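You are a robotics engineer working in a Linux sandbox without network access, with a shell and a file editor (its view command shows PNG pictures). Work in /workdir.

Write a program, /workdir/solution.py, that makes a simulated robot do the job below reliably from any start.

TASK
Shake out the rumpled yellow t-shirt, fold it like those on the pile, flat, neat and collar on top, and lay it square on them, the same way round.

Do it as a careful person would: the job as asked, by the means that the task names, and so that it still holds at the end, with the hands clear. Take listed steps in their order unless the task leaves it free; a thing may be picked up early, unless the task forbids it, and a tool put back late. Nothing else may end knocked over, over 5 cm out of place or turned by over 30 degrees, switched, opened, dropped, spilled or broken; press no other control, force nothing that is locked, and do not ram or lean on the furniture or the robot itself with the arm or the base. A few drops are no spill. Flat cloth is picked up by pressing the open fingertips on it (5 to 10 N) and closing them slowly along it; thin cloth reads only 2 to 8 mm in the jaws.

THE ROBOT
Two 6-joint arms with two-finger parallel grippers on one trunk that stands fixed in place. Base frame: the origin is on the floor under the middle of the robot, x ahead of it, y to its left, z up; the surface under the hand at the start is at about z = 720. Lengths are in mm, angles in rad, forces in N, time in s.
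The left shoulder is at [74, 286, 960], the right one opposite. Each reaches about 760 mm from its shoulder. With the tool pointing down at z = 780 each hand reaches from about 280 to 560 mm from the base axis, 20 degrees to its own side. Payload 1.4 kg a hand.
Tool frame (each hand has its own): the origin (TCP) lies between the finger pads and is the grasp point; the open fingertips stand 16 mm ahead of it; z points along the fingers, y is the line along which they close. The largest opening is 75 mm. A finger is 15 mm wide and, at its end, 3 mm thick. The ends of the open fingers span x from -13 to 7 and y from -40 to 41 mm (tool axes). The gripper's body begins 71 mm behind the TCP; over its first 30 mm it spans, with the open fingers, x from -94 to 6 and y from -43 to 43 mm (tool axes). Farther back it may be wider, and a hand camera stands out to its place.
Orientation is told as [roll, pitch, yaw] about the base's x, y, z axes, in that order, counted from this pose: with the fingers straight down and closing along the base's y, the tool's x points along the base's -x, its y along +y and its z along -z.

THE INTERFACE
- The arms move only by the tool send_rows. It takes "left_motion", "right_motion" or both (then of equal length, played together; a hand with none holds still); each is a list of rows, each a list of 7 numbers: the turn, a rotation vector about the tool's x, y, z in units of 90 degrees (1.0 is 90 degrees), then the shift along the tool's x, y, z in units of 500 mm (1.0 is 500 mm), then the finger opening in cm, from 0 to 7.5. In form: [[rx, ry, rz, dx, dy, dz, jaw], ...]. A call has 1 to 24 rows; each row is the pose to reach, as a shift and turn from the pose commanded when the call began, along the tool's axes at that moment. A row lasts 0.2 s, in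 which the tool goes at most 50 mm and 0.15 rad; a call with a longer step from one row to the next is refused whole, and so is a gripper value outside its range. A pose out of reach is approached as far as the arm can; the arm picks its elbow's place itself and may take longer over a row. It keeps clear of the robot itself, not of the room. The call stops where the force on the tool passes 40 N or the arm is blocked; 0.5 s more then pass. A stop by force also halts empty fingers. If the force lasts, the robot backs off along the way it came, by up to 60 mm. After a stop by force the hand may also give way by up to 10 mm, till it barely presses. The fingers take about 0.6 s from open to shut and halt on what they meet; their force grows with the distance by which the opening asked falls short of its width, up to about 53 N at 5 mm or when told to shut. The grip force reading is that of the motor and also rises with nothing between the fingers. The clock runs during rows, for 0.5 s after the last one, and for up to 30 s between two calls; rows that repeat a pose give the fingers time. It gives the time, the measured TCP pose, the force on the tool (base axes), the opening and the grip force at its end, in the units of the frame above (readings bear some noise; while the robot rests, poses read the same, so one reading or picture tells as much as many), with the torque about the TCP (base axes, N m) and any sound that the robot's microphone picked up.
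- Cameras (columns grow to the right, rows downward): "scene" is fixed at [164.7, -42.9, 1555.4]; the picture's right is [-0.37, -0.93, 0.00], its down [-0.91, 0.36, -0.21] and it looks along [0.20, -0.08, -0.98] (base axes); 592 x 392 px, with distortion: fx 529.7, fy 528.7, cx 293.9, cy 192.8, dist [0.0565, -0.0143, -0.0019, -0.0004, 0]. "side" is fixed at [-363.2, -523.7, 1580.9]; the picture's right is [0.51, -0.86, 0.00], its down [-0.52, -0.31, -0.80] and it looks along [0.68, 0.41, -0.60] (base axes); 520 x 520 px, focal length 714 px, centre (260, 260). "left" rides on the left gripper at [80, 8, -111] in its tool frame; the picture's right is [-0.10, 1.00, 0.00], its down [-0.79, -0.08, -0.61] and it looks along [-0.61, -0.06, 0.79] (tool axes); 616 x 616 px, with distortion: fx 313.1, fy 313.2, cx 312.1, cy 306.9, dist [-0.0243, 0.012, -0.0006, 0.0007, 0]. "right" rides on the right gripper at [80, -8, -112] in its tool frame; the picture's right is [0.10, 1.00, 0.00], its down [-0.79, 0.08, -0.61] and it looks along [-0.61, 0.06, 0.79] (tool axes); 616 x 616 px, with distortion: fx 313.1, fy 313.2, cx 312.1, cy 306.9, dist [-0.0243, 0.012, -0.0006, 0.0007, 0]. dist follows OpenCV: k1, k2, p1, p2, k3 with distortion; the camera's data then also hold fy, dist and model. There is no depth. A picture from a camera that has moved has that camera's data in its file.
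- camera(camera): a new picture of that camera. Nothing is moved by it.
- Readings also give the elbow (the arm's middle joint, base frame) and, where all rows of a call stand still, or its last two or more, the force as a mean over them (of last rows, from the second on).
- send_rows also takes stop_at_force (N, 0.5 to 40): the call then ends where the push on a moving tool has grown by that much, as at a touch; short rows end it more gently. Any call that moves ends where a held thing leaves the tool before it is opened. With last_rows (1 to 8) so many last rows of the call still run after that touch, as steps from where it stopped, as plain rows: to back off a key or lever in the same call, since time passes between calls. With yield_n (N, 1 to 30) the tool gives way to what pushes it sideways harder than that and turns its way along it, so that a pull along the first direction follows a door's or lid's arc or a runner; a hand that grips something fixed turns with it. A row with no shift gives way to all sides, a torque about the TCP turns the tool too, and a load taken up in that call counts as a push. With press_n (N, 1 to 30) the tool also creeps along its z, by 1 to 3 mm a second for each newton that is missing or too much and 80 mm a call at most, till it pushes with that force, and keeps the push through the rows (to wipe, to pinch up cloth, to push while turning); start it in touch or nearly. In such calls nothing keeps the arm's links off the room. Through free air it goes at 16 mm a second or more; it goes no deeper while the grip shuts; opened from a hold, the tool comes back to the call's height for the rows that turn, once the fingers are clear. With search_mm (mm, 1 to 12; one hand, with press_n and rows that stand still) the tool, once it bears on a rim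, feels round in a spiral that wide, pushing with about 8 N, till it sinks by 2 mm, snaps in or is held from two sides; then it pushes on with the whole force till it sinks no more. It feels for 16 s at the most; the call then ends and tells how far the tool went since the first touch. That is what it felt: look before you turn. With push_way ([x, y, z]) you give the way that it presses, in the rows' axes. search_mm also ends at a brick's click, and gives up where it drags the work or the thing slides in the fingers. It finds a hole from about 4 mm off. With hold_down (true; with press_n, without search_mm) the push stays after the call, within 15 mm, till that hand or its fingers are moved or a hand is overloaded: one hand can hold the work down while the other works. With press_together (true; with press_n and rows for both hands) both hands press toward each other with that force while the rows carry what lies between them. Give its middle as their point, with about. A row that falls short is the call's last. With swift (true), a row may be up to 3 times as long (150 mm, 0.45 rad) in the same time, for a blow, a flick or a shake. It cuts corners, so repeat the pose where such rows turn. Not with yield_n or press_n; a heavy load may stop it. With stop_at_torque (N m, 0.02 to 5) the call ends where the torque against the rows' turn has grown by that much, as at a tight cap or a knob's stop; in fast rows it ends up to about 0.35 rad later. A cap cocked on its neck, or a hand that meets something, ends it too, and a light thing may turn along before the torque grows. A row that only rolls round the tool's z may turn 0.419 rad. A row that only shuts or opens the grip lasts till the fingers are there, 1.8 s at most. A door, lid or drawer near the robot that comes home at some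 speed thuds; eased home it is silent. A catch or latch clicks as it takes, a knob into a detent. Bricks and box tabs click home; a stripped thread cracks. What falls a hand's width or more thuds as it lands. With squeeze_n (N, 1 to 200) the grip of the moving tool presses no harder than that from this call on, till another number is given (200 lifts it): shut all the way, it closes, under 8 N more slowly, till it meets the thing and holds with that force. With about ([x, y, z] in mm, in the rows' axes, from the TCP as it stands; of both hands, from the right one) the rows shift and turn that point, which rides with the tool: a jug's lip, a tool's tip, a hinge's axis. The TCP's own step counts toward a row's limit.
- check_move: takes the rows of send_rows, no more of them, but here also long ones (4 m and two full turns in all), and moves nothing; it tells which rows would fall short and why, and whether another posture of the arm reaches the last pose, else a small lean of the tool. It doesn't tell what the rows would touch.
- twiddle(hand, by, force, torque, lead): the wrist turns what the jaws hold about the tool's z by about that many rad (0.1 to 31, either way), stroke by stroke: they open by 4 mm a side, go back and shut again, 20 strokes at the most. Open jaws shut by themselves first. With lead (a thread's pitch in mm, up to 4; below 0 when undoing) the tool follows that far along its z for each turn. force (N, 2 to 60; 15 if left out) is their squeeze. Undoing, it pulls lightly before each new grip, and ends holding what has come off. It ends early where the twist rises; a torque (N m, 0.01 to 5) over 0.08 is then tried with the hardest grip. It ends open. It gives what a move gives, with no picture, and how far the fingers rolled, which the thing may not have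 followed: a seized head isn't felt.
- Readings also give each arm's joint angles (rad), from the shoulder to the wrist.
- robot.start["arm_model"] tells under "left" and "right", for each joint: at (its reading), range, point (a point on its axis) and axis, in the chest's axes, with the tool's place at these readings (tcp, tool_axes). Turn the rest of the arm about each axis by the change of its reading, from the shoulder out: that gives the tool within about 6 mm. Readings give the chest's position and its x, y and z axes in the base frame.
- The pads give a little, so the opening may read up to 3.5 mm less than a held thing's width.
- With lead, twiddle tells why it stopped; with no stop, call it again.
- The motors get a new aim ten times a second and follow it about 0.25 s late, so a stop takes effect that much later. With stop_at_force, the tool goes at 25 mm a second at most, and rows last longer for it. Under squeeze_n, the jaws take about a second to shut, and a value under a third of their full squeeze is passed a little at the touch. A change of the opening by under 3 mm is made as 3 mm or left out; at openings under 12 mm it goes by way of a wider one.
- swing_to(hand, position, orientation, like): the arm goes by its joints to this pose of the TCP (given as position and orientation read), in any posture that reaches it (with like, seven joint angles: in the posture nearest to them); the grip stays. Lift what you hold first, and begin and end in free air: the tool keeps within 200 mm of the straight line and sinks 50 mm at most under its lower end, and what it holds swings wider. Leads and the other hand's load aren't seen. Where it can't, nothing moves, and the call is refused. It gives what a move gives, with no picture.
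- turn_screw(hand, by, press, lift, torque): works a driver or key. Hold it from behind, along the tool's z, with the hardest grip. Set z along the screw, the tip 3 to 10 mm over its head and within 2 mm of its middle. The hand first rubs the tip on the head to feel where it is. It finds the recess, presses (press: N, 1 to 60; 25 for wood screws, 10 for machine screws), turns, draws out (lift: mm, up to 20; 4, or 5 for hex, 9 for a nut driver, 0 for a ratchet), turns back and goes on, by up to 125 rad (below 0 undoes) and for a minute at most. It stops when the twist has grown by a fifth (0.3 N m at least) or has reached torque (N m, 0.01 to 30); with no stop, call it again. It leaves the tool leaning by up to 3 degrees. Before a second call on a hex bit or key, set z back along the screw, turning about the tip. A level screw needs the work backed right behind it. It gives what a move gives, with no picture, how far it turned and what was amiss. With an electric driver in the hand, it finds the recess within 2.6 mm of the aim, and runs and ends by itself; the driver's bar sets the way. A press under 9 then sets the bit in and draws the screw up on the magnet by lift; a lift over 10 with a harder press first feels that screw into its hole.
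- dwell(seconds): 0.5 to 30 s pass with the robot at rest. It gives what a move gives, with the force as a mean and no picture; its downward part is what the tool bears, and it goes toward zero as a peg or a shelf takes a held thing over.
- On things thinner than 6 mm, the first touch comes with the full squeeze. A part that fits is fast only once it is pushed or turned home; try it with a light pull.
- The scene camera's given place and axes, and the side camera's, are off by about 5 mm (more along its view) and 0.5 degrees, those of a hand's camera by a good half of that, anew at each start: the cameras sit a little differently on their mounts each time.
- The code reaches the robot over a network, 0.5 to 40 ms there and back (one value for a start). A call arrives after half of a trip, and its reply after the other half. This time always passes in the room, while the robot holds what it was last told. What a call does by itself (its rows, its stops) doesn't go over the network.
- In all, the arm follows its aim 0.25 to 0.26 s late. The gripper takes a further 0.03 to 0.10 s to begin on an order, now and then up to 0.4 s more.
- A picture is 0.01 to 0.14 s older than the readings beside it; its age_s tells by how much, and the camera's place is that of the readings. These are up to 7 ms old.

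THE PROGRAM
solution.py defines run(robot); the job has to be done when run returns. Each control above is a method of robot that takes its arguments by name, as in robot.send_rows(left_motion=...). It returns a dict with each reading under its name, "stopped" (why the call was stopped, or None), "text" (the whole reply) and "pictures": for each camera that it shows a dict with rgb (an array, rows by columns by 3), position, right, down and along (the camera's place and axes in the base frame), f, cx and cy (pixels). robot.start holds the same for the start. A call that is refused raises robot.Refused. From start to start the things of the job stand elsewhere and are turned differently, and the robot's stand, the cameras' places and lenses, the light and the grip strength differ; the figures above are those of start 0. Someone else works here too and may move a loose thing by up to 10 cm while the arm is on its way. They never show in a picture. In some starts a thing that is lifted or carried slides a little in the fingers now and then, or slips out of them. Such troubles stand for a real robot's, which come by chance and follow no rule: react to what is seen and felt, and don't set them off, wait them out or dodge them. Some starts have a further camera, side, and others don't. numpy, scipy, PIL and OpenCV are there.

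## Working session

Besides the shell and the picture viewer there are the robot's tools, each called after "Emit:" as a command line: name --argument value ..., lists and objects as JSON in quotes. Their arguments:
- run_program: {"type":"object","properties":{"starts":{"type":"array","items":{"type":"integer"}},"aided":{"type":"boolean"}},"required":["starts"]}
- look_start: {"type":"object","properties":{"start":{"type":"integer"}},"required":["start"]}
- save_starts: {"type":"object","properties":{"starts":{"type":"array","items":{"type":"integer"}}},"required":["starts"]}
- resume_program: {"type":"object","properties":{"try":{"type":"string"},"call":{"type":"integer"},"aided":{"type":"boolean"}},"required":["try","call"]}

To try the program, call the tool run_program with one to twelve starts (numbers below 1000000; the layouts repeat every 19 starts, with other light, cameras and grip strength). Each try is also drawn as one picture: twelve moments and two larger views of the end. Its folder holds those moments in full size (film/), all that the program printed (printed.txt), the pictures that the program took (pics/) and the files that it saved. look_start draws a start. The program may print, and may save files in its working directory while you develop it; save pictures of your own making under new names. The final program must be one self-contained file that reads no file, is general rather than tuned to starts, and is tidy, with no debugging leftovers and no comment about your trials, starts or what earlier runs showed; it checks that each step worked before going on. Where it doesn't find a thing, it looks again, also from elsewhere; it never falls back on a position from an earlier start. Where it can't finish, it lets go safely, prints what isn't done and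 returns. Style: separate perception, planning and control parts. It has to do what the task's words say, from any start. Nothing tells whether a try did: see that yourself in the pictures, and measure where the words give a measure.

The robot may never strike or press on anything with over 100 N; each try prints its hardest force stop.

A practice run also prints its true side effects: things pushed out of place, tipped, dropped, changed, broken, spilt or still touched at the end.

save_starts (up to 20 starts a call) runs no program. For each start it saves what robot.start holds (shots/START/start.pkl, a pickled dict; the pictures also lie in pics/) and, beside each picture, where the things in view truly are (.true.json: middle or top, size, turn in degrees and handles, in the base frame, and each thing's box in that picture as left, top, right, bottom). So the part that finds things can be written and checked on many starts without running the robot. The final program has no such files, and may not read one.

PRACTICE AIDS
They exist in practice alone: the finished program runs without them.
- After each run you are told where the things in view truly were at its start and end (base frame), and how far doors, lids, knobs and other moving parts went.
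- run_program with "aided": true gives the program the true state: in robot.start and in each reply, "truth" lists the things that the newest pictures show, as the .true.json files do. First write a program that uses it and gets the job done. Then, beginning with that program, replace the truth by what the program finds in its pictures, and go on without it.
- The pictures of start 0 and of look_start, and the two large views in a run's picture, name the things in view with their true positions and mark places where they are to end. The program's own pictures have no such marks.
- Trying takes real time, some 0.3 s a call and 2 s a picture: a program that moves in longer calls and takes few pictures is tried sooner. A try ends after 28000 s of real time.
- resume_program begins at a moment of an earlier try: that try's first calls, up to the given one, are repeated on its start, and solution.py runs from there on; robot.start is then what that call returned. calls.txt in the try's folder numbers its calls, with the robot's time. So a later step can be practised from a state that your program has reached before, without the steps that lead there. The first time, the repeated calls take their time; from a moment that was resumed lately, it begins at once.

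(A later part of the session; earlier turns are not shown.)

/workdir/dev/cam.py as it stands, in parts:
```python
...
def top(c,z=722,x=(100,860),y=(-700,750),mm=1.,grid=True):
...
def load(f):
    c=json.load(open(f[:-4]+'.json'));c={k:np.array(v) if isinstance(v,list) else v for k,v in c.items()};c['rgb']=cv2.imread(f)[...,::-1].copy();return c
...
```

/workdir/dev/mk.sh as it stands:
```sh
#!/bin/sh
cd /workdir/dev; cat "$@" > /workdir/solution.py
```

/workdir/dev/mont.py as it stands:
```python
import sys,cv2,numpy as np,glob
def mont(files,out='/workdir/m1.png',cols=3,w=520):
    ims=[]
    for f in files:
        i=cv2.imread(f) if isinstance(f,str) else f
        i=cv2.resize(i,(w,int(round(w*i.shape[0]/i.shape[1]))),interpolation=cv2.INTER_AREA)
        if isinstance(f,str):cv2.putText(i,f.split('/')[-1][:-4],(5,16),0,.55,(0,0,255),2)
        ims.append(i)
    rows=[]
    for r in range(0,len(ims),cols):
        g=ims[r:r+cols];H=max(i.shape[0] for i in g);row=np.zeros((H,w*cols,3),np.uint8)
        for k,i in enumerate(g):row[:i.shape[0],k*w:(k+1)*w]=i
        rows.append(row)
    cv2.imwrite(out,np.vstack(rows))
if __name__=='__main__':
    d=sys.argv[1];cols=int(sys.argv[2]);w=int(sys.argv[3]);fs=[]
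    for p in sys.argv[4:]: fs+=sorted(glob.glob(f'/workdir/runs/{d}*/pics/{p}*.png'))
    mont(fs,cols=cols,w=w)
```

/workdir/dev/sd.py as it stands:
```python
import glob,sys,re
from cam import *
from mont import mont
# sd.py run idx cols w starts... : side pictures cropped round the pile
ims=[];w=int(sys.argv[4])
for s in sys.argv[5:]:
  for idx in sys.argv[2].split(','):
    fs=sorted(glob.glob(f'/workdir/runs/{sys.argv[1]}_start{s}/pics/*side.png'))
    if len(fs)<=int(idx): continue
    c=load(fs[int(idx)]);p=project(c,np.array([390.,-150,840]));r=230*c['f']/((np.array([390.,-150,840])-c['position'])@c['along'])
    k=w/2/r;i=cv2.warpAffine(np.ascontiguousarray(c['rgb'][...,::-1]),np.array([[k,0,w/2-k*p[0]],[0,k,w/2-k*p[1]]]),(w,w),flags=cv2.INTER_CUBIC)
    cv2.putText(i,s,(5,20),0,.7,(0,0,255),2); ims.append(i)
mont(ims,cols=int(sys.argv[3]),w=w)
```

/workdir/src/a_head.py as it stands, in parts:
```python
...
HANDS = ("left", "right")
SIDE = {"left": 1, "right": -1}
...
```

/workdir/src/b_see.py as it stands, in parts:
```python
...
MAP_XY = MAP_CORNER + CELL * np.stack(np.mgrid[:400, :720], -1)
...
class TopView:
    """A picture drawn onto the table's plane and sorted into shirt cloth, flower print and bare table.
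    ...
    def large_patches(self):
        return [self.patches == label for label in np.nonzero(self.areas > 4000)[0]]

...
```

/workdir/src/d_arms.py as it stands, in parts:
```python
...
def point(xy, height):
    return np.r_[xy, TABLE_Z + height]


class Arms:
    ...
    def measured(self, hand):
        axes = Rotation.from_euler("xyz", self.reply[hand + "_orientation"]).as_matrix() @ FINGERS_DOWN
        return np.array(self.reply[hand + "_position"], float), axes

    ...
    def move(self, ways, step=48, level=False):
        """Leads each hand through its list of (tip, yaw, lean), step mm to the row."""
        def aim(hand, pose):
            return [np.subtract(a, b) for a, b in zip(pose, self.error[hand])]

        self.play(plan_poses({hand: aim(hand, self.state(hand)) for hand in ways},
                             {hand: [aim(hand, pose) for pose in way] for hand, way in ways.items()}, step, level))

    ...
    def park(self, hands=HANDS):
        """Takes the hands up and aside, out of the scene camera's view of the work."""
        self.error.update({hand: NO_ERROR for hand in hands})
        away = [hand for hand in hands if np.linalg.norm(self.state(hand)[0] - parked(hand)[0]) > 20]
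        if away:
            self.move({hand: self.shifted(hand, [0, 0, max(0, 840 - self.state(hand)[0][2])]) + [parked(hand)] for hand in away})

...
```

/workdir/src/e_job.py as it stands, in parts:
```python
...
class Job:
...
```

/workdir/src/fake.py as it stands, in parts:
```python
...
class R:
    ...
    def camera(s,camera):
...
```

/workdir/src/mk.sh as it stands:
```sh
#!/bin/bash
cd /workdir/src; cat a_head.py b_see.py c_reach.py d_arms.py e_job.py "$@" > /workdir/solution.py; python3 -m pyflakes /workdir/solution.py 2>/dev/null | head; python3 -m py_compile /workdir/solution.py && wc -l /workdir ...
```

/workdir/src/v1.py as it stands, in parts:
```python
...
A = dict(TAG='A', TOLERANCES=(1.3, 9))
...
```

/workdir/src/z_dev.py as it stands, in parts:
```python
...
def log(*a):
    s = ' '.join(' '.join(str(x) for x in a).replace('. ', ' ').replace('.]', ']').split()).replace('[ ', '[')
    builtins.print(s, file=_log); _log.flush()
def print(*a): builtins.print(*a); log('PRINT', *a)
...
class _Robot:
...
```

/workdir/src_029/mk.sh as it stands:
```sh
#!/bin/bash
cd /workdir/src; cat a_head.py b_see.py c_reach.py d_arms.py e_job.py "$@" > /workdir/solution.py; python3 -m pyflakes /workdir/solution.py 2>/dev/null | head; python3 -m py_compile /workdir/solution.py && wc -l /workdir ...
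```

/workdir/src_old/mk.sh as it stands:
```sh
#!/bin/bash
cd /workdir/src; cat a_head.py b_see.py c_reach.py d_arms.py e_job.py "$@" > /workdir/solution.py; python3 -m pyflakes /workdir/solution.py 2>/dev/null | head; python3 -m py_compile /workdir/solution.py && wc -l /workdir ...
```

View /workdir/m1.png

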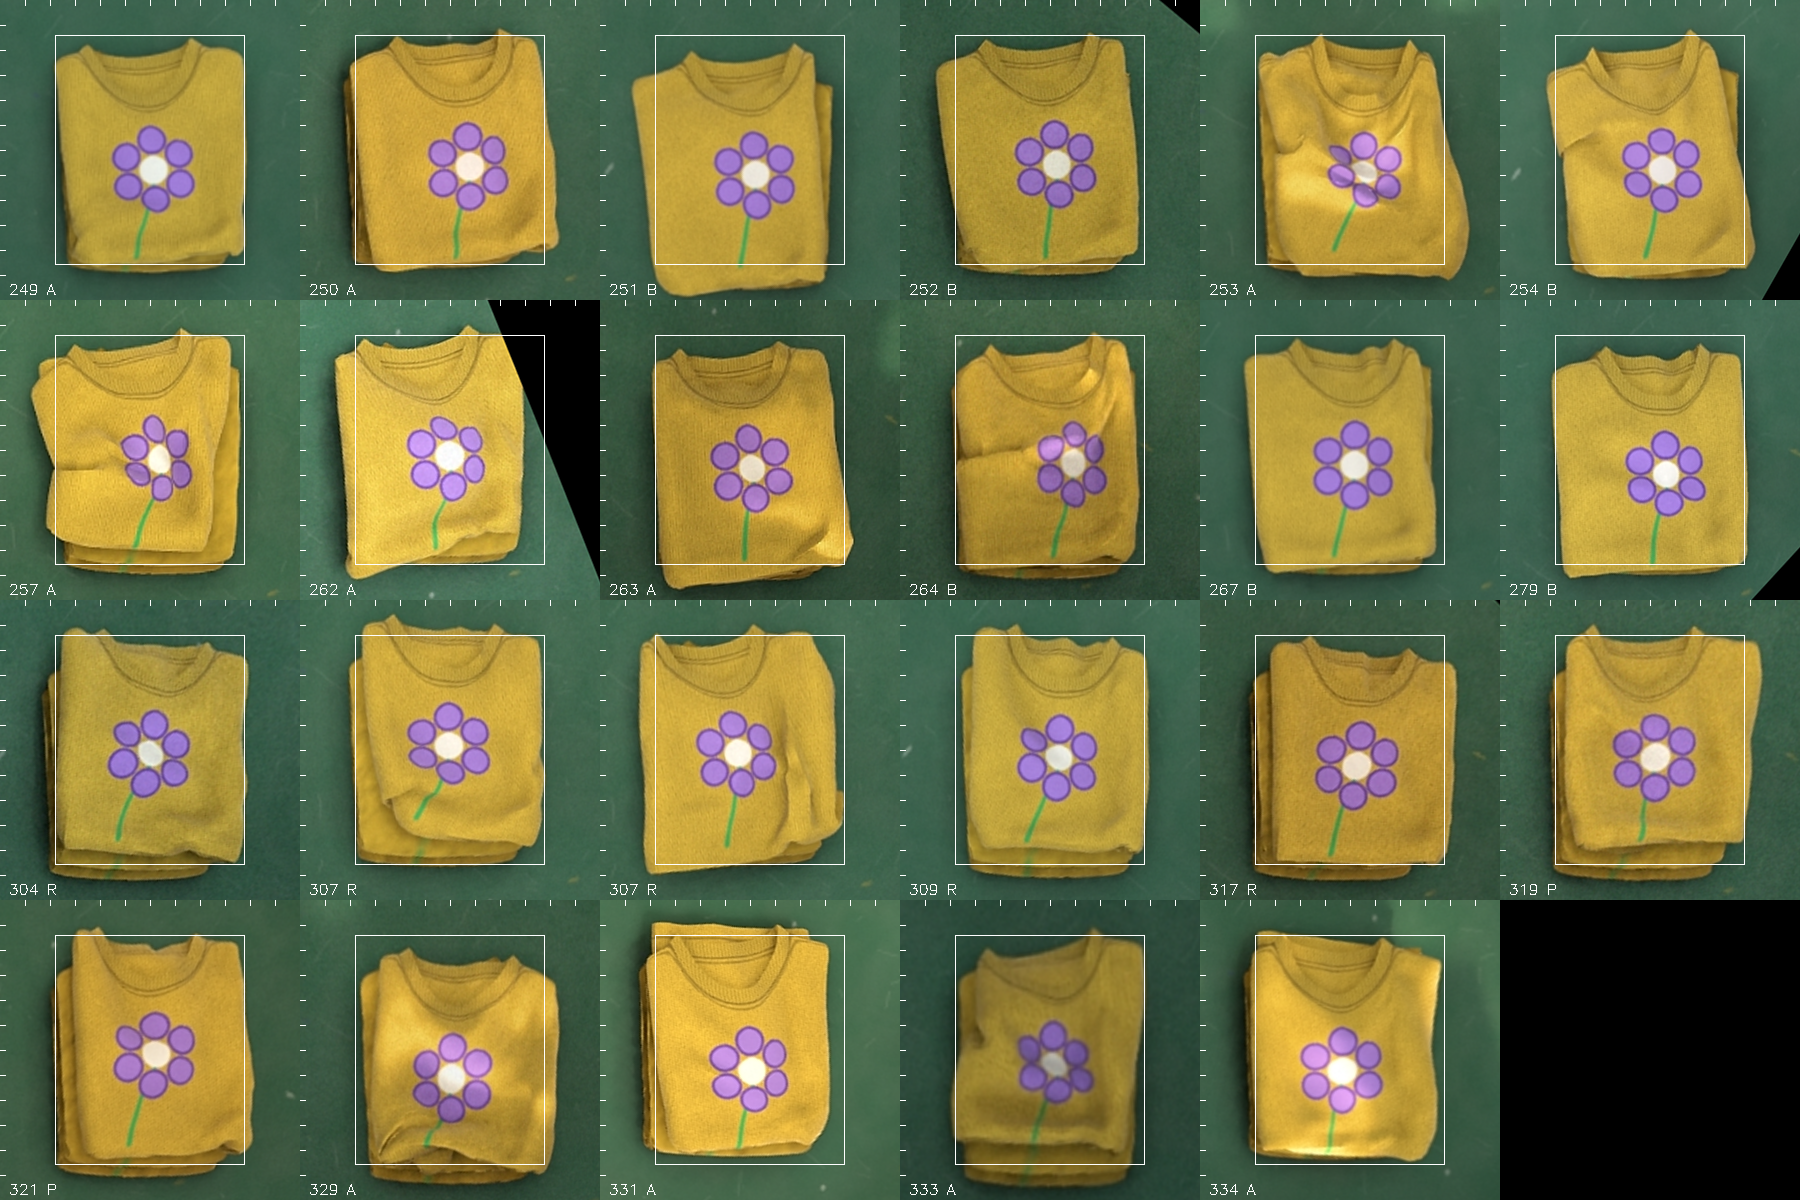

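```bash
cd /workdir/dev; cat cam.py | head -50; cat he3.py; cat kin.py | head -60; python3 - <<'E'
import pickle,glob
d=pickle.load(open(glob.glob('/workdir/shots/*/start.pkl')[0],'rb'))
print(d['arm_model']['left']); print([k for k in d])
E
python3 - <<'E'
from cam import *
from mont import mont
import glob
ims=[]
for r,f in (('031_start333','031_scene'),('031_start331',None),('029_start257',None)):
    fs=sorted(glob.glob(f'/workdir/runs/{r}/pics/*scene.png'))
    ims.append(top(load(fs[3]),z=728,y=(-200,380),x=(200,600),mm=1,grid=True))
mont(ims,cols=3,w=580)
E
```

```text
import numpy as np,cv2
def project(c,P):
    d=np.asarray(P,float)-c['position'];z=d@c['along'];z=np.where(z>1,z,np.nan);x=d@c['right']/z;y=d@c['down']/z
    k=c.get('dist',np.zeros(5));r=x*x+y*y;s=1+k[0]*r+k[1]*r*r+k[4]*r**3
    s=np.where(r<2.2,s,np.nan)
    u=x*s+2*k[2]*x*y+k[3]*(r+2*x*x);v=y*s+k[2]*(r+2*y*y)+2*k[3]*x*y
    return np.stack([u*c['f']+c['cx'],v*c.get('fy',c['f'])+c['cy']],-1)
def top(c,z=722,x=(100,860),y=(-700,750),mm=1.,grid=True):
    X,Y=np.meshgrid(np.arange(x[1],x[0],-mm),np.arange(y[1],y[0],-mm),indexing='ij')
    uv=np.nan_to_num(project(c,np.stack([X,Y,X*0+z],-1)),nan=-10).astype(np.float32)
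    im=cv2.remap(np.ascontiguousarray(c['rgb'][...,::-1]),uv[...,0],uv[...,1],cv2.INTER_LINEAR)
    if grid:
        for a in range(int(np.ceil(x[0]/100)*100),x[1],100):
            r=int((x[1]-a)/mm);cv2.putText(im,str(a),(0,r),0,.4,(0,0,255),1)
            for b in range(int(np.ceil(y[0]/100)*100),y[1],100):
                k=int((y[1]-b)/mm);cv2.drawMarker(im,(k,r),(0,0,255),0,7);cv2.putText(im,str(b),(k-10,12),0,.4,(0,0,255),1)
    return im
import json,glob
def load(f):
    c=json.load(open(f[:-4]+'.json'));c={k:np.array(v) if isinstance(v,list) else v for k,v in c.items()};c['rgb']=cv2.imread(f)[...,::-1].copy();return c
def pics(run,kind='scene'): return sorted(glob.glob(f'/workdir/runs/{run}/pics/*{kind}.png'))
from pe import *
for r in sorted(runs('030_*'),key=lambda r:int(r[-3:])%19):
    L=open(r+'/log.txt').read().split('\n')
    v=TopView(load(sorted(glob.glob(r+'/pics/*scene.png'))[1]));pile=truth([l for l in L if 'see_shirt [' in l][0]);cl=cloth_beside(v,pile)
    cs=[load(f) for f in sorted(glob.glob(r+f'/pics/*left.png'))[-3:]]
    tips=[np.array([float(x) for x in re.search(r'\|\w \[(.*?)\]',l)[1].split()]) for l in L if 'look |l' in l]
    o=[hand_error(cl,TopView(c,240),t,pile) for c,t in zip(cs,tips)]
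    print(int(r[-3:])%19,*[e and f'{e[0][:2].round()} {e[1]:.1f} {e[2].round(1)} |' for e in o])
import numpy as np, pickle
from scipy.spatial.transform import Rotation as Rot
R0=np.diag([-1.,1,-1])
def rot(axis,a):
    x,y,z=axis;K=np.array([[0,-z,y],[z,0,-x],[-y,x,0]]);return np.eye(3)+np.sin(a)*K+(1-np.cos(a))*K@K
class Arm:
    J=[0,1,3,4,5,6]
    def __init__(s,m,chest):
        s.at=np.array(m['at'])[s.J];s.rng=np.array(m['range'])[s.J];s.pt=np.array(m['point'])[s.J]+chest
        s.ax=np.array(m['axis'])[s.J];s.ax/=np.linalg.norm(s.ax,axis=1)[:,None]
        s.tcp=np.array(m['tcp'])+chest;s.R=Rot.from_matrix(np.array(m['tool_axes']).T).as_matrix()
    def fk(s,q):
        R=np.eye(3);t=np.zeros(3);P=[];A=[]
        for p,a,d in zip(s.pt,s.ax,q-s.at):
            P.append(R@p+t);A.append(R@a)
            r=rot(a,d);t=t+R@(p-r@p);R=R@r
        return R@s.tcp+t,R@s.R,np.array(P),np.array(A)
    def ik(s,p,R,q=None):
        q=s.at.copy() if q is None else q.copy()
        for i in range(60):
            t,r,P,A=s.fk(q)
            e=np.r_[p-t,200*Rot.from_matrix(R@r.T).as_rotvec()]
            if np.linalg.norm(e)<.3:break
            J=np.vstack([np.cross(A,t-P).T,200*A.T])
            dq=np.linalg.solve(J.T@J+100*np.eye(6),J.T@e)
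            q=np.clip(q+dq*min(1,.4/np.abs(dq).max()),s.rng[:,0]+.02,s.rng[:,1]-.02)
        return q,np.linalg.norm(e)
def ori(yaw,tilt=0,lean=0):
    return rot([0,0,1],yaw)@rot([0,1,0],-tilt)@rot([1,0,0],lean)@R0
if __name__=='__main__':
    d=pickle.load(open('../shots/0/start.pkl','rb'))
    a=Arm(d['arm_model']['right'],np.array(d['chest position']))
    for z in (736,800,950,1100,1200,1300):
      for tilt in (-20,0,15,30,45,60,90):
        ok=[]
        q=a.at.copy();q[0]=0;q[5]=0
        for r in range(100,800,10):
            qq,e=a.ik(np.array([60+r,-300,z]),ori(0,np.radians(tilt)),q)
            if e<1:ok.append(r)
        print(z,tilt,(ok[0],ok[-1]) if ok else None,end=' | ')
      print()
    for yaw in (90,):
      for tilt in (-30,0,30):
       for lean in (-45,-30,-15,0,15,30,45):
        ok=[]
        q=a.at.copy();q[0]=0;q[5]=0
        for r in range(100,800,10):
            qq,e=a.ik(np.array([60+r,-300,736]),ori(np.radians(yaw),np.radians(tilt),np.radians(lean)),q)
            if e<1:ok.append(r)
        print(yaw,tilt,lean,(ok[0],ok[-1]) if ok else None,end=' | ')
       print()
{'at': [0.4955, 0.19199, 0.0, 1.65824, 1.28596, 1.57795, 0.49393], 'range': [[-2.58309, 3.01942], [-1.53589, 2.05949], [0.0, 0.0], [0.03491, 3.05433], [-1.53589, 1.53589], [0.03491, 3.10669], [-2.05949, 2.05949]], 'point': [[60.0, 300.0, -40.9], [77.6, 290.5, 0.0], [77.6, 290.5, 0.0], [121.9, 266.5, 259.1], [343.6, 146.7, 249.3], [378.8, 127.7, 175.5], [344.3, 146.6, 140.0]], 'axis': [[0.0, 0.0, -1.0], [0.4754, 0.8798, 0.0], [0.0, 0.0, 0.0], [0.4754, 0.8798, 0.0], [0.4754, 0.8798, 0.0], [0.8797, -0.4754, 0.0055], [-0.0082, -0.0037, 1.0]], 'slides': [False, False, False, False, False, False, False], 'tcp': [301.4, 147.2, 8.6], 'tool_axes': [[-1.0, 0.0016, -0.0082], [0.0016, 1.0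, 0.0037], [0.0082, 0.0037, -1.0]]}
['stopped', 'text', 'time', 'left_position', 'left_orientation', 'left_wrist_force', 'left_moment', 'left_grip_width', 'left_finger_force', 'left_joint angles', 'left_elbow', 'right_position', 'right_orientation', 'right_wrist_force', 'right_moment', 'right_grip_width', 'right_finger_force', 'right_joint angles', 'right_elbow', 'chest position', 'chest axes', 'pictures', 'arm_model']
```

View /workdir/m1.png

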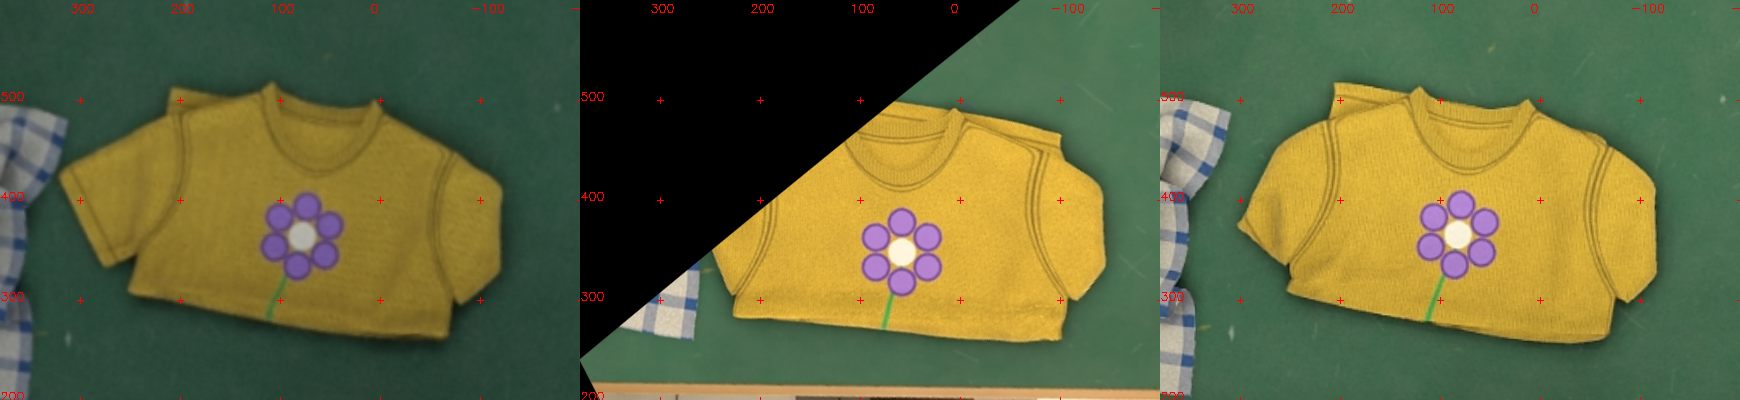

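```bash
cd /workdir/dev; cat > lag.py <<'E'
import glob,re,sys,numpy as np
for r in sorted(glob.glob('/workdir/runs/'+sys.argv[1]),key=lambda r:(r.split('_start')[0],int(r.split('start')[-1]))):
    T=open(r+'/log.txt').read();s=int(r.split('start')[-1])
    if 'fold_sides' not in T: continue
    T=T[T.index('fold_sides'):];T=T[:T.index('check_packet')] if 'check_packet' in T else T
    o=f'{s} L{s%19:<2}';v=lambda t:np.array([float(x) for x in t.split()])
    ro={m[0]:(v(m[1]),float(m[2])+float(m[3])/30) for m in re.findall(r'rose \|(\w) \[(.*?)\].* w([\d.]+) (\d+)',T)}
    o+=f" g{ro['l'][1]:.1f},{ro['r'][1]:.1f} D{np.linalg.norm((ro['l'][0]-ro['r'][0])[:2]):.0f}"
    for m in re.findall(r'mv \|l \[(.*?)\].*?d\[(.*?)\].*?\|r \[(.*?)\].*?d\[(.*?)\]',T):
        l,dl,rr,dr=map(v,m);o+=f' | D{np.linalg.norm(l-rr):.0f} lag{dl[0]-dr[0]:+.0f} dz{l[2]-rr[2]:+.0f}'
    print(o)
E
python3 lag.py '029_*'; python3 lag.py '031_*'; python3 sd.py 031 1,2 6 300 333 329 307 309 321 317
```

```text
249 L2  g6.9,6.7 D149 | D151 lag+15 dz-1 | D153 lag+13 dz-6 | D155 lag+10 dz+0
250 L3  g7.7,7.3 D147 | D147 lag+18 dz-1 | D147 lag+17 dz-3 | D152 lag+11 dz-4
251 L4  g6.9,6.8 D142 | D134 lag+23 dz-1 | D136 lag+20 dz-5 | D142 lag+15 dz-3
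252 L5  g7.1,6.8 D145 | D143 lag+18 dz+4 | D143 lag+18 dz+4 | D152 lag+10 dz+5
253 L6  g6.7,7.2 D136 | D122 lag+31 dz-1 | D136 lag+17 dz-3 | D125 lag+24 dz+0
254 L7  g7.0,6.6 D138 | D126 lag+23 dz+3 | D133 lag+15 dz+0 | D129 lag+18 dz-1
257 L10 g7.3,6.5 D148 | D146 lag+15 dz+9 | D146 lag+14 dz+0 | D160 lag+1 dz+7
262 L15 g6.9,3.9 D146 | D156 lag+11 dz+6 | D154 lag+12 dz-1 | D161 lag+2 dz+4
263 L16 g6.9,6.4 D140 | D138 lag+18 dz+7 | D141 lag+14 dz+3 | D145 lag+9 dz+6
264 L17 g7.0,7.0 D145 | D137 lag+21 dz+7 | D138 lag+20 dz+1 | D148 lag+10 dz+2
267 L1  g8.0,6.8 D153 | D145 lag+20 dz+4 | D149 lag+16 dz+1 | D153 lag+11 dz+3
279 L13 g7.3,6.5 D145 | D144 lag+21 dz-5 | D149 lag+15 dz-6 | D148 lag+14 dz-3
304 L0  g9.4,7.0 D142 | D135 lag+24 dz-7 | D144 lag+14 dz-7 | D145 lag+13 dz-5
307 L3  g6.5,6.5 D145 | D143 lag+18 dz+3 | D147 lag+13 dz+0 | D145 lag+13 dz+0
309 L5  g7.8,6.8 D146 | D147 lag+14 dz+1 | D148 lag+13 dz-3 | D152 lag+9 dz+1
317 L13 g7.6,6.9 D145 | D147 lag+17 dz+1 | D148 lag+13 dz-4 | D147 lag+15 dz-2
319 L15 g7.5,5.8 D144 | D151 lag+12 dz+2 | D151 lag+13 dz-7 | D156 lag+6 dz+0
321 L17 g7.2,6.2 D144 | D144 lag+15 dz+5 | D145 lag+14 dz+0 | D148 lag+11 dz+2
329 L6  g7.2,7.1 D142 | D117 lag+36 dz-7 | D134 lag+20 dz-6 | D129 lag+25 dz-3
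331 L8  g6.1,7.2 D145 | D145 lag+19 dz+8 | D147 lag+15 dz+5 | D149 lag+12 dz+7
333 L10 g7.5,6.8 D147 | D145 lag+16 dz+6 | D146 lag+15 dz-3 | D158 lag+5 dz+10
334 L11 g6.9,6.8 D140 | D137 lag+18 dz+5 | D141 lag+13 dz+4 | D141 lag+12 dz+0
```

View /workdir/m1.png

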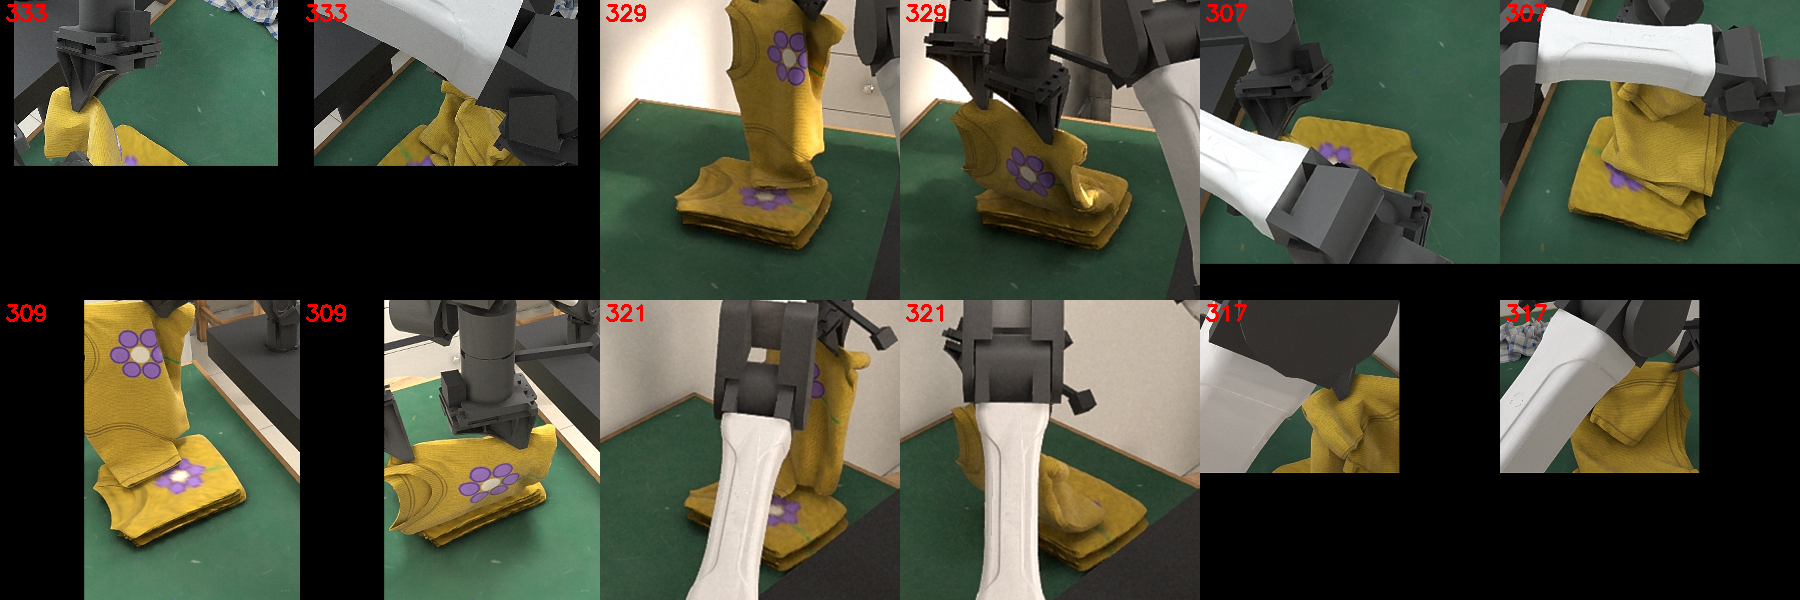

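```bash
cd /workdir/src; cat > x6.py <<'E'

import pickle
def run(robot):
    r = _Robot(robot); job = Job(r); A = job.arms
    A.park(); data = dict(model=robot.start['arm_model'], chest=robot.start['chest position'], shots=[])
    rep = robot.camera(camera='scene'); data['scene'] = rep['pictures']['scene']; data['truth'] = rep.get('truth')
    v = TopView(data['scene']); cl = max(v.large_patches(), key=np.sum); y0 = MAP_XY[cl].mean(0)[1]
    for hand in HANDS:
        s = SIDE[hand]
        P = [(380, y0 + s * 142, 140, -90 * s, (0, 0)), (380, y0 + s * 142, 40, -90 * s, (0, 0)), (380, y0 + s * 142, 140, -90 * s, (0, 0)),
             (500, y0 + s * 142, 270, -90 * s, (0, 0)), (620, y0 + s * 142, 250, -90 * s, (0, 0)), (500, y0 + s * 142, 140, -90 * s, (0, 0)),
             (380, y0 + s * 142, 140, -90 * s, (0, 0)), (275, 100 + s * 142, 100, -90 * s, (0, 0)), (275, 100 + s * 142, 40, -90 * s, (0, 0)),
             (380, y0 + s * 142, 140, -90 * s, (0, 0)), (380, y0 + s * 40, 140, -90 * s, (0, 0)), (380, y0 + s * 142, 140, -90 * s, (0, 0)),
             (380, y0 + s * 240, 140, -90 * s, (0, 0)), (380, y0 + s * 142, 140, -90 * s, (0, 0)),
             (380, y0 + s * 142, 140, -45 * s, (0, 0)), (380, y0 + s * 142, 140, 0, (0, 0)), (380, y0 + s * 142, 300, -45 * s, (0, 0)),
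             (330, y0 + s * 100, 300, -30 * s, (0, 30 * s)), (330, y0 + s * 100, 200, -30 * s, (-25, 0)), (330, y0 + s * 100, 200, -30 * s, (0, -20 * s))]
        if hand == 'left':
            P += [(310, 0, 140, 0, (0, 0)), (310, 0, 40, 0, (0, 0)), (310, 0, 200, 0, (-4, 4)), (310, -130, 300, 0, (-4, 4)), (310, -30, 200, 0, (-4, 4)), (310, -130, 140, 0, (-4, 4)), (310, -210, 70, 0, (-12, 26))]
        else:
            P += [(450, 0, 140, 0, (0, 0)), (450, 0, 40, 0, (0, 0)), (450, 0, 200, 0, (0, -32)), (450, -170, 300, 0, (0, -32)), (450, -70, 200, 0, (0, -32)), (450, -130, 140, 0, (0, -32)), (450, -210, 70, 0, (4, -16))]
        A.jaw[hand] = 75
        for x, y, z, yaw, lean in P:
            try: A.move({hand: [(point((x, y), z), yaw, lean)]})
            except Failed as e: log('F', e)
            rep = robot.camera(camera=hand)
            data['shots'].append(dict(hand=hand, want=(x, y, z, yaw, lean), pic=rep['pictures'][hand], q=A.reply[hand + '_joint angles'], tcp=A.measured(hand)))
        A.park()
    pickle.dump(data, open('cal.pkl', 'wb'))
E
bash mk.sh z_dev.py x6.py
```

```text
1116 /workdir/solution.py
```

Emit:
run_program --starts '[352,348,350,353,345,359,357,346]' --aided true

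```text
start 352: the program ran to its end; ended at 85 s after 112 calls; force stops 0; side effects: none; picture: runs/032_start352/film.png
truly, at the start (base frame, mm): yellow t-shirt middle [401.0, 25.0, 722.0], its own corners (two of the hem, then the upper outer ends) [[159.0, 177.0, 722.0], [181.0, -156.0, 722.0], [532.0, -219.0, 723.0], [499.0, 285.0, 723.0]], the middle of its top edge [604.0, 38.0, 722.0], 100% lying open; folded yellow t-shirt middle [371.0, -388.0, 751.0], turned -89.0 degrees; folded yellow t-shirt middle [369.0, -385.0, 730.0], turned -91.0 degrees; checked tea towel middle [364.0, 460.0, 733.0], its own corners [[203.0, 354.0, 721.0], [487.0, 314.0, 721.0], [517.0, 567.0, 721.0], [239.0, 579.0, 721.0]], 48% lying open
truly, at the end (base frame, mm): yellow t-shirt middle [401.0, 25.0, 722.0], its own corners (two of the hem, then the upper outer ends) [[159.0, 177.0, 722.0], [181.0, -156.0, 722.0], [532.0, -219.0, 723.0], [499.0, 285.0, 723.0]], the middle of its top edge [604.0, 38.0, 722.0], 100% lying open; folded yellow t-shirt middle [371.0, -388.0, 751.0], turned -89.0 degrees; folded yellow t-shirt middle [369.0, -385.0, 730.0], turned -91.0 degrees; checked tea towel middle [364.0, 460.0, 733.0], its own corners [[203.0, 354.0, 721.0], [487.0, 314.0, 721.0], [517.0, 567.0, 721.0], [239.0, 579.0, 721.0]], 48% lying open

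start 348: the program ran to its end; ended at 83 s after 112 calls; force stops 0; side effects: none; picture: runs/032_start348/film.png
truly, at the start (base frame, mm): yellow t-shirt middle [396.0, 24.0, 722.0], its own corners (two of the hem, then the upper outer ends) [[161.0, 185.0, 722.0], [169.0, -148.0, 722.0], [517.0, -225.0, 723.0], [505.0, 279.0, 723.0]], the middle of its top edge [599.0, 29.0, 722.0], 100% lying open; folded yellow t-shirt middle [371.0, -388.0, 751.0], turned -89.0 degrees; folded yellow t-shirt middle [369.0, -385.0, 730.0], turned -91.0 degrees; checked tea towel middle [364.0, 460.0, 733.0], its own corners [[203.0, 354.0, 721.0], [487.0, 313.0, 721.0], [517.0, 566.0, 721.0], [240.0, 579.0, 721.0]], 48% lying open
truly, at the end (base frame, mm): yellow t-shirt middle [396.0, 24.0, 722.0], its own corners (two of the hem, then the upper outer ends) [[161.0, 185.0, 722.0], [169.0, -148.0, 722.0], [517.0, -225.0, 723.0], [505.0, 279.0, 723.0]], the middle of its top edge [599.0, 29.0, 722.0], 100% lying open; folded yellow t-shirt middle [371.0, -388.0, 751.0], turned -89.0 degrees; checked tea towel middle [364.0, 460.0, 733.0], its own corners [[203.0, 354.0, 721.0], [487.0, 313.0, 721.0], [517.0, 566.0, 721.0], [240.0, 579.0, 721.0]], 48% lying open; folded yellow t-shirt middle [369.0, -385.0, 730.0], turned -91.0 degrees

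start 350: the program ran to its end; ended at 87 s after 112 calls; force stops 0; side effects: none; picture: runs/032_start350/film.png
truly, at the start (base frame, mm): yellow t-shirt middle [466.0, -85.0, 722.0], its own corners (two of the hem, then the upper outer ends) [[238.0, 86.0, 722.0], [231.0, -246.0, 722.0], [575.0, -340.0, 723.0], [587.0, 164.0, 723.0]], the middle of its top edge [669.0, -90.0, 722.0], 100% lying open; folded yellow t-shirt middle [421.0, -488.0, 751.0], turned -89.0 degrees; checked tea towel middle [414.0, 360.0, 733.0], its own corners [[253.0, 254.0, 721.0], [537.0, 213.0, 721.0], [567.0, 466.0, 721.0], [290.0, 479.0, 721.0]], 48% lying open; folded yellow t-shirt middle [419.0, -485.0, 730.0], turned -91.0 degrees
truly, at the end (base frame, mm): yellow t-shirt middle [466.0, -85.0, 722.0], its own corners (two of the hem, then the upper outer ends) [[238.0, 86.0, 722.0], [231.0, -246.0, 722.0], [575.0, -340.0, 723.0], [587.0, 164.0, 723.0]], the middle of its top edge [669.0, -90.0, 722.0], 100% lying open; folded yellow t-shirt middle [421.0, -488.0, 751.0], turned -89.0 degrees; checked tea towel middle [414.0, 360.0, 733.0], its own corners [[253.0, 254.0, 721.0], [537.0, 213.0, 721.0], [567.0, 466.0, 721.0], [290.0, 479.0, 721.0]], 48% lying open; folded yellow t-shirt middle [419.0, -485.0, 730.0], turned -91.0 degrees

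start 353: the program ran to its end; ended at 86 s after 112 calls; force stops 0; side effects: none; picture: runs/032_start353/film.png
truly, at the start (base frame, mm): yellow t-shirt middle [554.0, -95.0, 722.0], its own corners (two of the hem, then the upper outer ends) [[325.0, 74.0, 722.0], [321.0, -259.0, 722.0], [666.0, -349.0, 723.0], [672.0, 156.0, 723.0]], the middle of its top edge [757.0, -98.0, 722.0], 100% lying open; folded yellow t-shirt middle [471.0, -488.0, 751.0], turned -89.0 degrees; folded yellow t-shirt middle [469.0, -485.0, 730.0], turned -91.0 degrees; checked tea towel middle [464.0, 360.0, 733.0], its own corners [[303.0, 254.0, 721.0], [587.0, 213.0, 721.0], [617.0, 466.0, 721.0], [340.0, 479.0, 721.0]], 48% lying open
truly, at the end (base frame, mm): yellow t-shirt middle [554.0, -95.0, 722.0], its own corners (two of the hem, then the upper outer ends) [[325.0, 74.0, 722.0], [321.0, -259.0, 722.0], [666.0, -349.0, 723.0], [672.0, 156.0, 723.0]], the middle of its top edge [757.0, -98.0, 722.0], 100% lying open; folded yellow t-shirt middle [471.0, -488.0, 751.0], turned -89.0 degrees; folded yellow t-shirt middle [469.0, -485.0, 730.0], turned -91.0 degrees; checked tea towel middle [464.0, 360.0, 733.0], its own corners [[303.0, 254.0, 721.0], [587.0, 213.0, 721.0], [617.0, 466.0, 721.0], [340.0, 479.0, 721.0]], 48% lying open

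start 345: the program ran to its end; ended at 84 s after 112 calls; force stops 0; side effects: none; picture: runs/032_start345/film.png
truly, at the start (base frame, mm): yellow t-shirt middle [434.0, 25.0, 722.0], its own corners (two of the hem, then the upper outer ends) [[200.0, 187.0, 722.0], [206.0, -146.0, 722.0], [554.0, -225.0, 723.0], [544.0, 279.0, 723.0]], the middle of its top edge [637.0, 29.0, 722.0], 100% lying open; folded yellow t-shirt middle [371.0, -388.0, 751.0], turned -89.0 degrees; folded yellow t-shirt middle [369.0, -385.0, 730.0], turned -91.0 degrees; checked tea towel middle [364.0, 460.0, 733.0], its own corners [[203.0, 354.0, 721.0], [487.0, 313.0, 721.0], [517.0, 566.0, 721.0], [240.0, 579.0, 721.0]], 48% lying open
truly, at the end (base frame, mm): yellow t-shirt middle [434.0, 25.0, 722.0], its own corners (two of the hem, then the upper outer ends) [[200.0, 187.0, 722.0], [206.0, -146.0, 722.0], [554.0, -225.0, 723.0], [544.0, 279.0, 723.0]], the middle of its top edge [637.0, 29.0, 722.0], 100% lying open; folded yellow t-shirt middle [371.0, -388.0, 751.0], turned -89.0 degrees; folded yellow t-shirt middle [369.0, -385.0, 730.0], turned -91.0 degrees; checked tea towel middle [364.0, 460.0, 733.0], its own corners [[203.0, 354.0, 721.0], [487.0, 313.0, 721.0], [517.0, 566.0, 721.0], [240.0, 579.0, 721.0]], 48% lying open

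start 359: the program ran to its end; ended at 84 s after 112 calls; force stops 0; side effects: none; picture: runs/032_start359/film.png
truly, at the start (base frame, mm): yellow t-shirt middle [460.0, 110.0, 722.0], its own corners (two of the hem, then the upper outer ends) [[221.0, 266.0, 722.0], [236.0, -67.0, 722.0], [586.0, -137.0, 723.0], [563.0, 367.0, 723.0]], the middle of its top edge [663.0, 119.0, 722.0], 100% lying open; folded yellow t-shirt middle [371.0, -288.0, 751.0], turned -89.0 degrees; folded yellow t-shirt middle [369.0, -285.0, 730.0], turned -91.0 degrees; checked tea towel middle [364.0, 560.0, 733.0], its own corners [[203.0, 454.0, 721.0], [487.0, 413.0, 721.0], [517.0, 666.0, 721.0], [240.0, 679.0, 721.0]], 48% lying open
truly, at the end (base frame, mm): yellow t-shirt middle [460.0, 110.0, 722.0], its own corners (two of the hem, then the upper outer ends) [[221.0, 266.0, 722.0], [236.0, -67.0, 722.0], [586.0, -137.0, 723.0], [563.0, 367.0, 723.0]], the middle of its top edge [663.0, 119.0, 722.0], 100% lying open; folded yellow t-shirt middle [371.0, -288.0, 751.0], turned -89.0 degrees; folded yellow t-shirt middle [369.0, -285.0, 730.0], turned -91.0 degrees; checked tea towel middle [364.0, 560.0, 733.0], its own corners [[203.0, 454.0, 721.0], [487.0, 413.0, 721.0], [517.0, 666.0, 721.0], [240.0, 679.0, 721.0]], 48% lying open

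start 357: the program ran to its end; ended at 86 s after 112 calls; force stops 0; side effects: none; picture: runs/032_start357/film.png
truly, at the start (base frame, mm): yellow t-shirt middle [397.0, 70.0, 722.0], its own corners (two of the hem, then the upper outer ends) [[159.0, 228.0, 722.0], [172.0, -105.0, 722.0], [521.0, -178.0, 723.0], [502.0, 327.0, 723.0]], the middle of its top edge [600.0, 78.0, 722.0], 100% lying open; folded yellow t-shirt middle [371.0, -338.0, 751.0], turned -89.0 degrees; folded yellow t-shirt middle [369.0, -335.0, 730.0], turned -91.0 degrees; checked tea towel middle [364.0, 510.0, 733.0], its own corners [[203.0, 404.0, 721.0], [487.0, 363.0, 721.0], [517.0, 616.0, 721.0], [240.0, 629.0, 721.0]], 48% lying open
truly, at the end (base frame, mm): yellow t-shirt middle [397.0, 70.0, 722.0], its own corners (two of the hem, then the upper outer ends) [[159.0, 228.0, 722.0], [172.0, -105.0, 722.0], [521.0, -178.0, 723.0], [502.0, 327.0, 723.0]], the middle of its top edge [600.0, 78.0, 722.0], 100% lying open; folded yellow t-shirt middle [371.0, -338.0, 751.0], turned -89.0 degrees; folded yellow t-shirt middle [369.0, -335.0, 730.0], turned -91.0 degrees; checked tea towel middle [364.0, 510.0, 733.0], its own corners [[203.0, 404.0, 721.0], [487.0, 363.0, 721.0], [517.0, 616.0, 721.0], [240.0, 629.0, 721.0]], 48% lying open

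start 346: the program ran to its end; ended at 84 s after 112 calls; force stops 0; side effects: none; picture: runs/032_start346/film.png
truly, at the start (base frame, mm): yellow t-shirt middle [456.0, -31.0, 722.0], its own corners (two of the hem, then the upper outer ends) [[216.0, 123.0, 722.0], [234.0, -209.0, 722.0], [584.0, -277.0, 723.0], [557.0, 227.0, 723.0]], the middle of its top edge [659.0, -20.0, 722.0], 100% lying open; folded yellow t-shirt middle [421.0, -438.0, 751.0], turned -89.0 degrees; folded yellow t-shirt middle [419.0, -435.0, 730.0], turned -91.0 degrees; checked tea towel middle [414.0, 410.0, 733.0], its own corners [[253.0, 304.0, 721.0], [537.0, 263.0, 721.0], [567.0, 516.0, 721.0], [290.0, 529.0, 721.0]], 48% lying open
truly, at the end (base frame, mm): yellow t-shirt middle [456.0, -31.0, 722.0], its own corners (two of the hem, then the upper outer ends) [[216.0, 123.0, 722.0], [234.0, -209.0, 722.0], [584.0, -277.0, 723.0], [557.0, 227.0, 723.0]], the middle of its top edge [659.0, -20.0, 722.0], 100% lying open; folded yellow t-shirt middle [421.0, -438.0, 751.0], turned -89.0 degrees; checked tea towel middle [414.0, 410.0, 733.0], its own corners [[253.0, 304.0, 721.0], [537.0, 263.0, 721.0], [567.0, 516.0, 721.0], [290.0, 529.0, 721.0]], 48% lying open; folded yellow t-shirt middle [419.0, -435.0, 730.0], turned -91.0 degrees
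```

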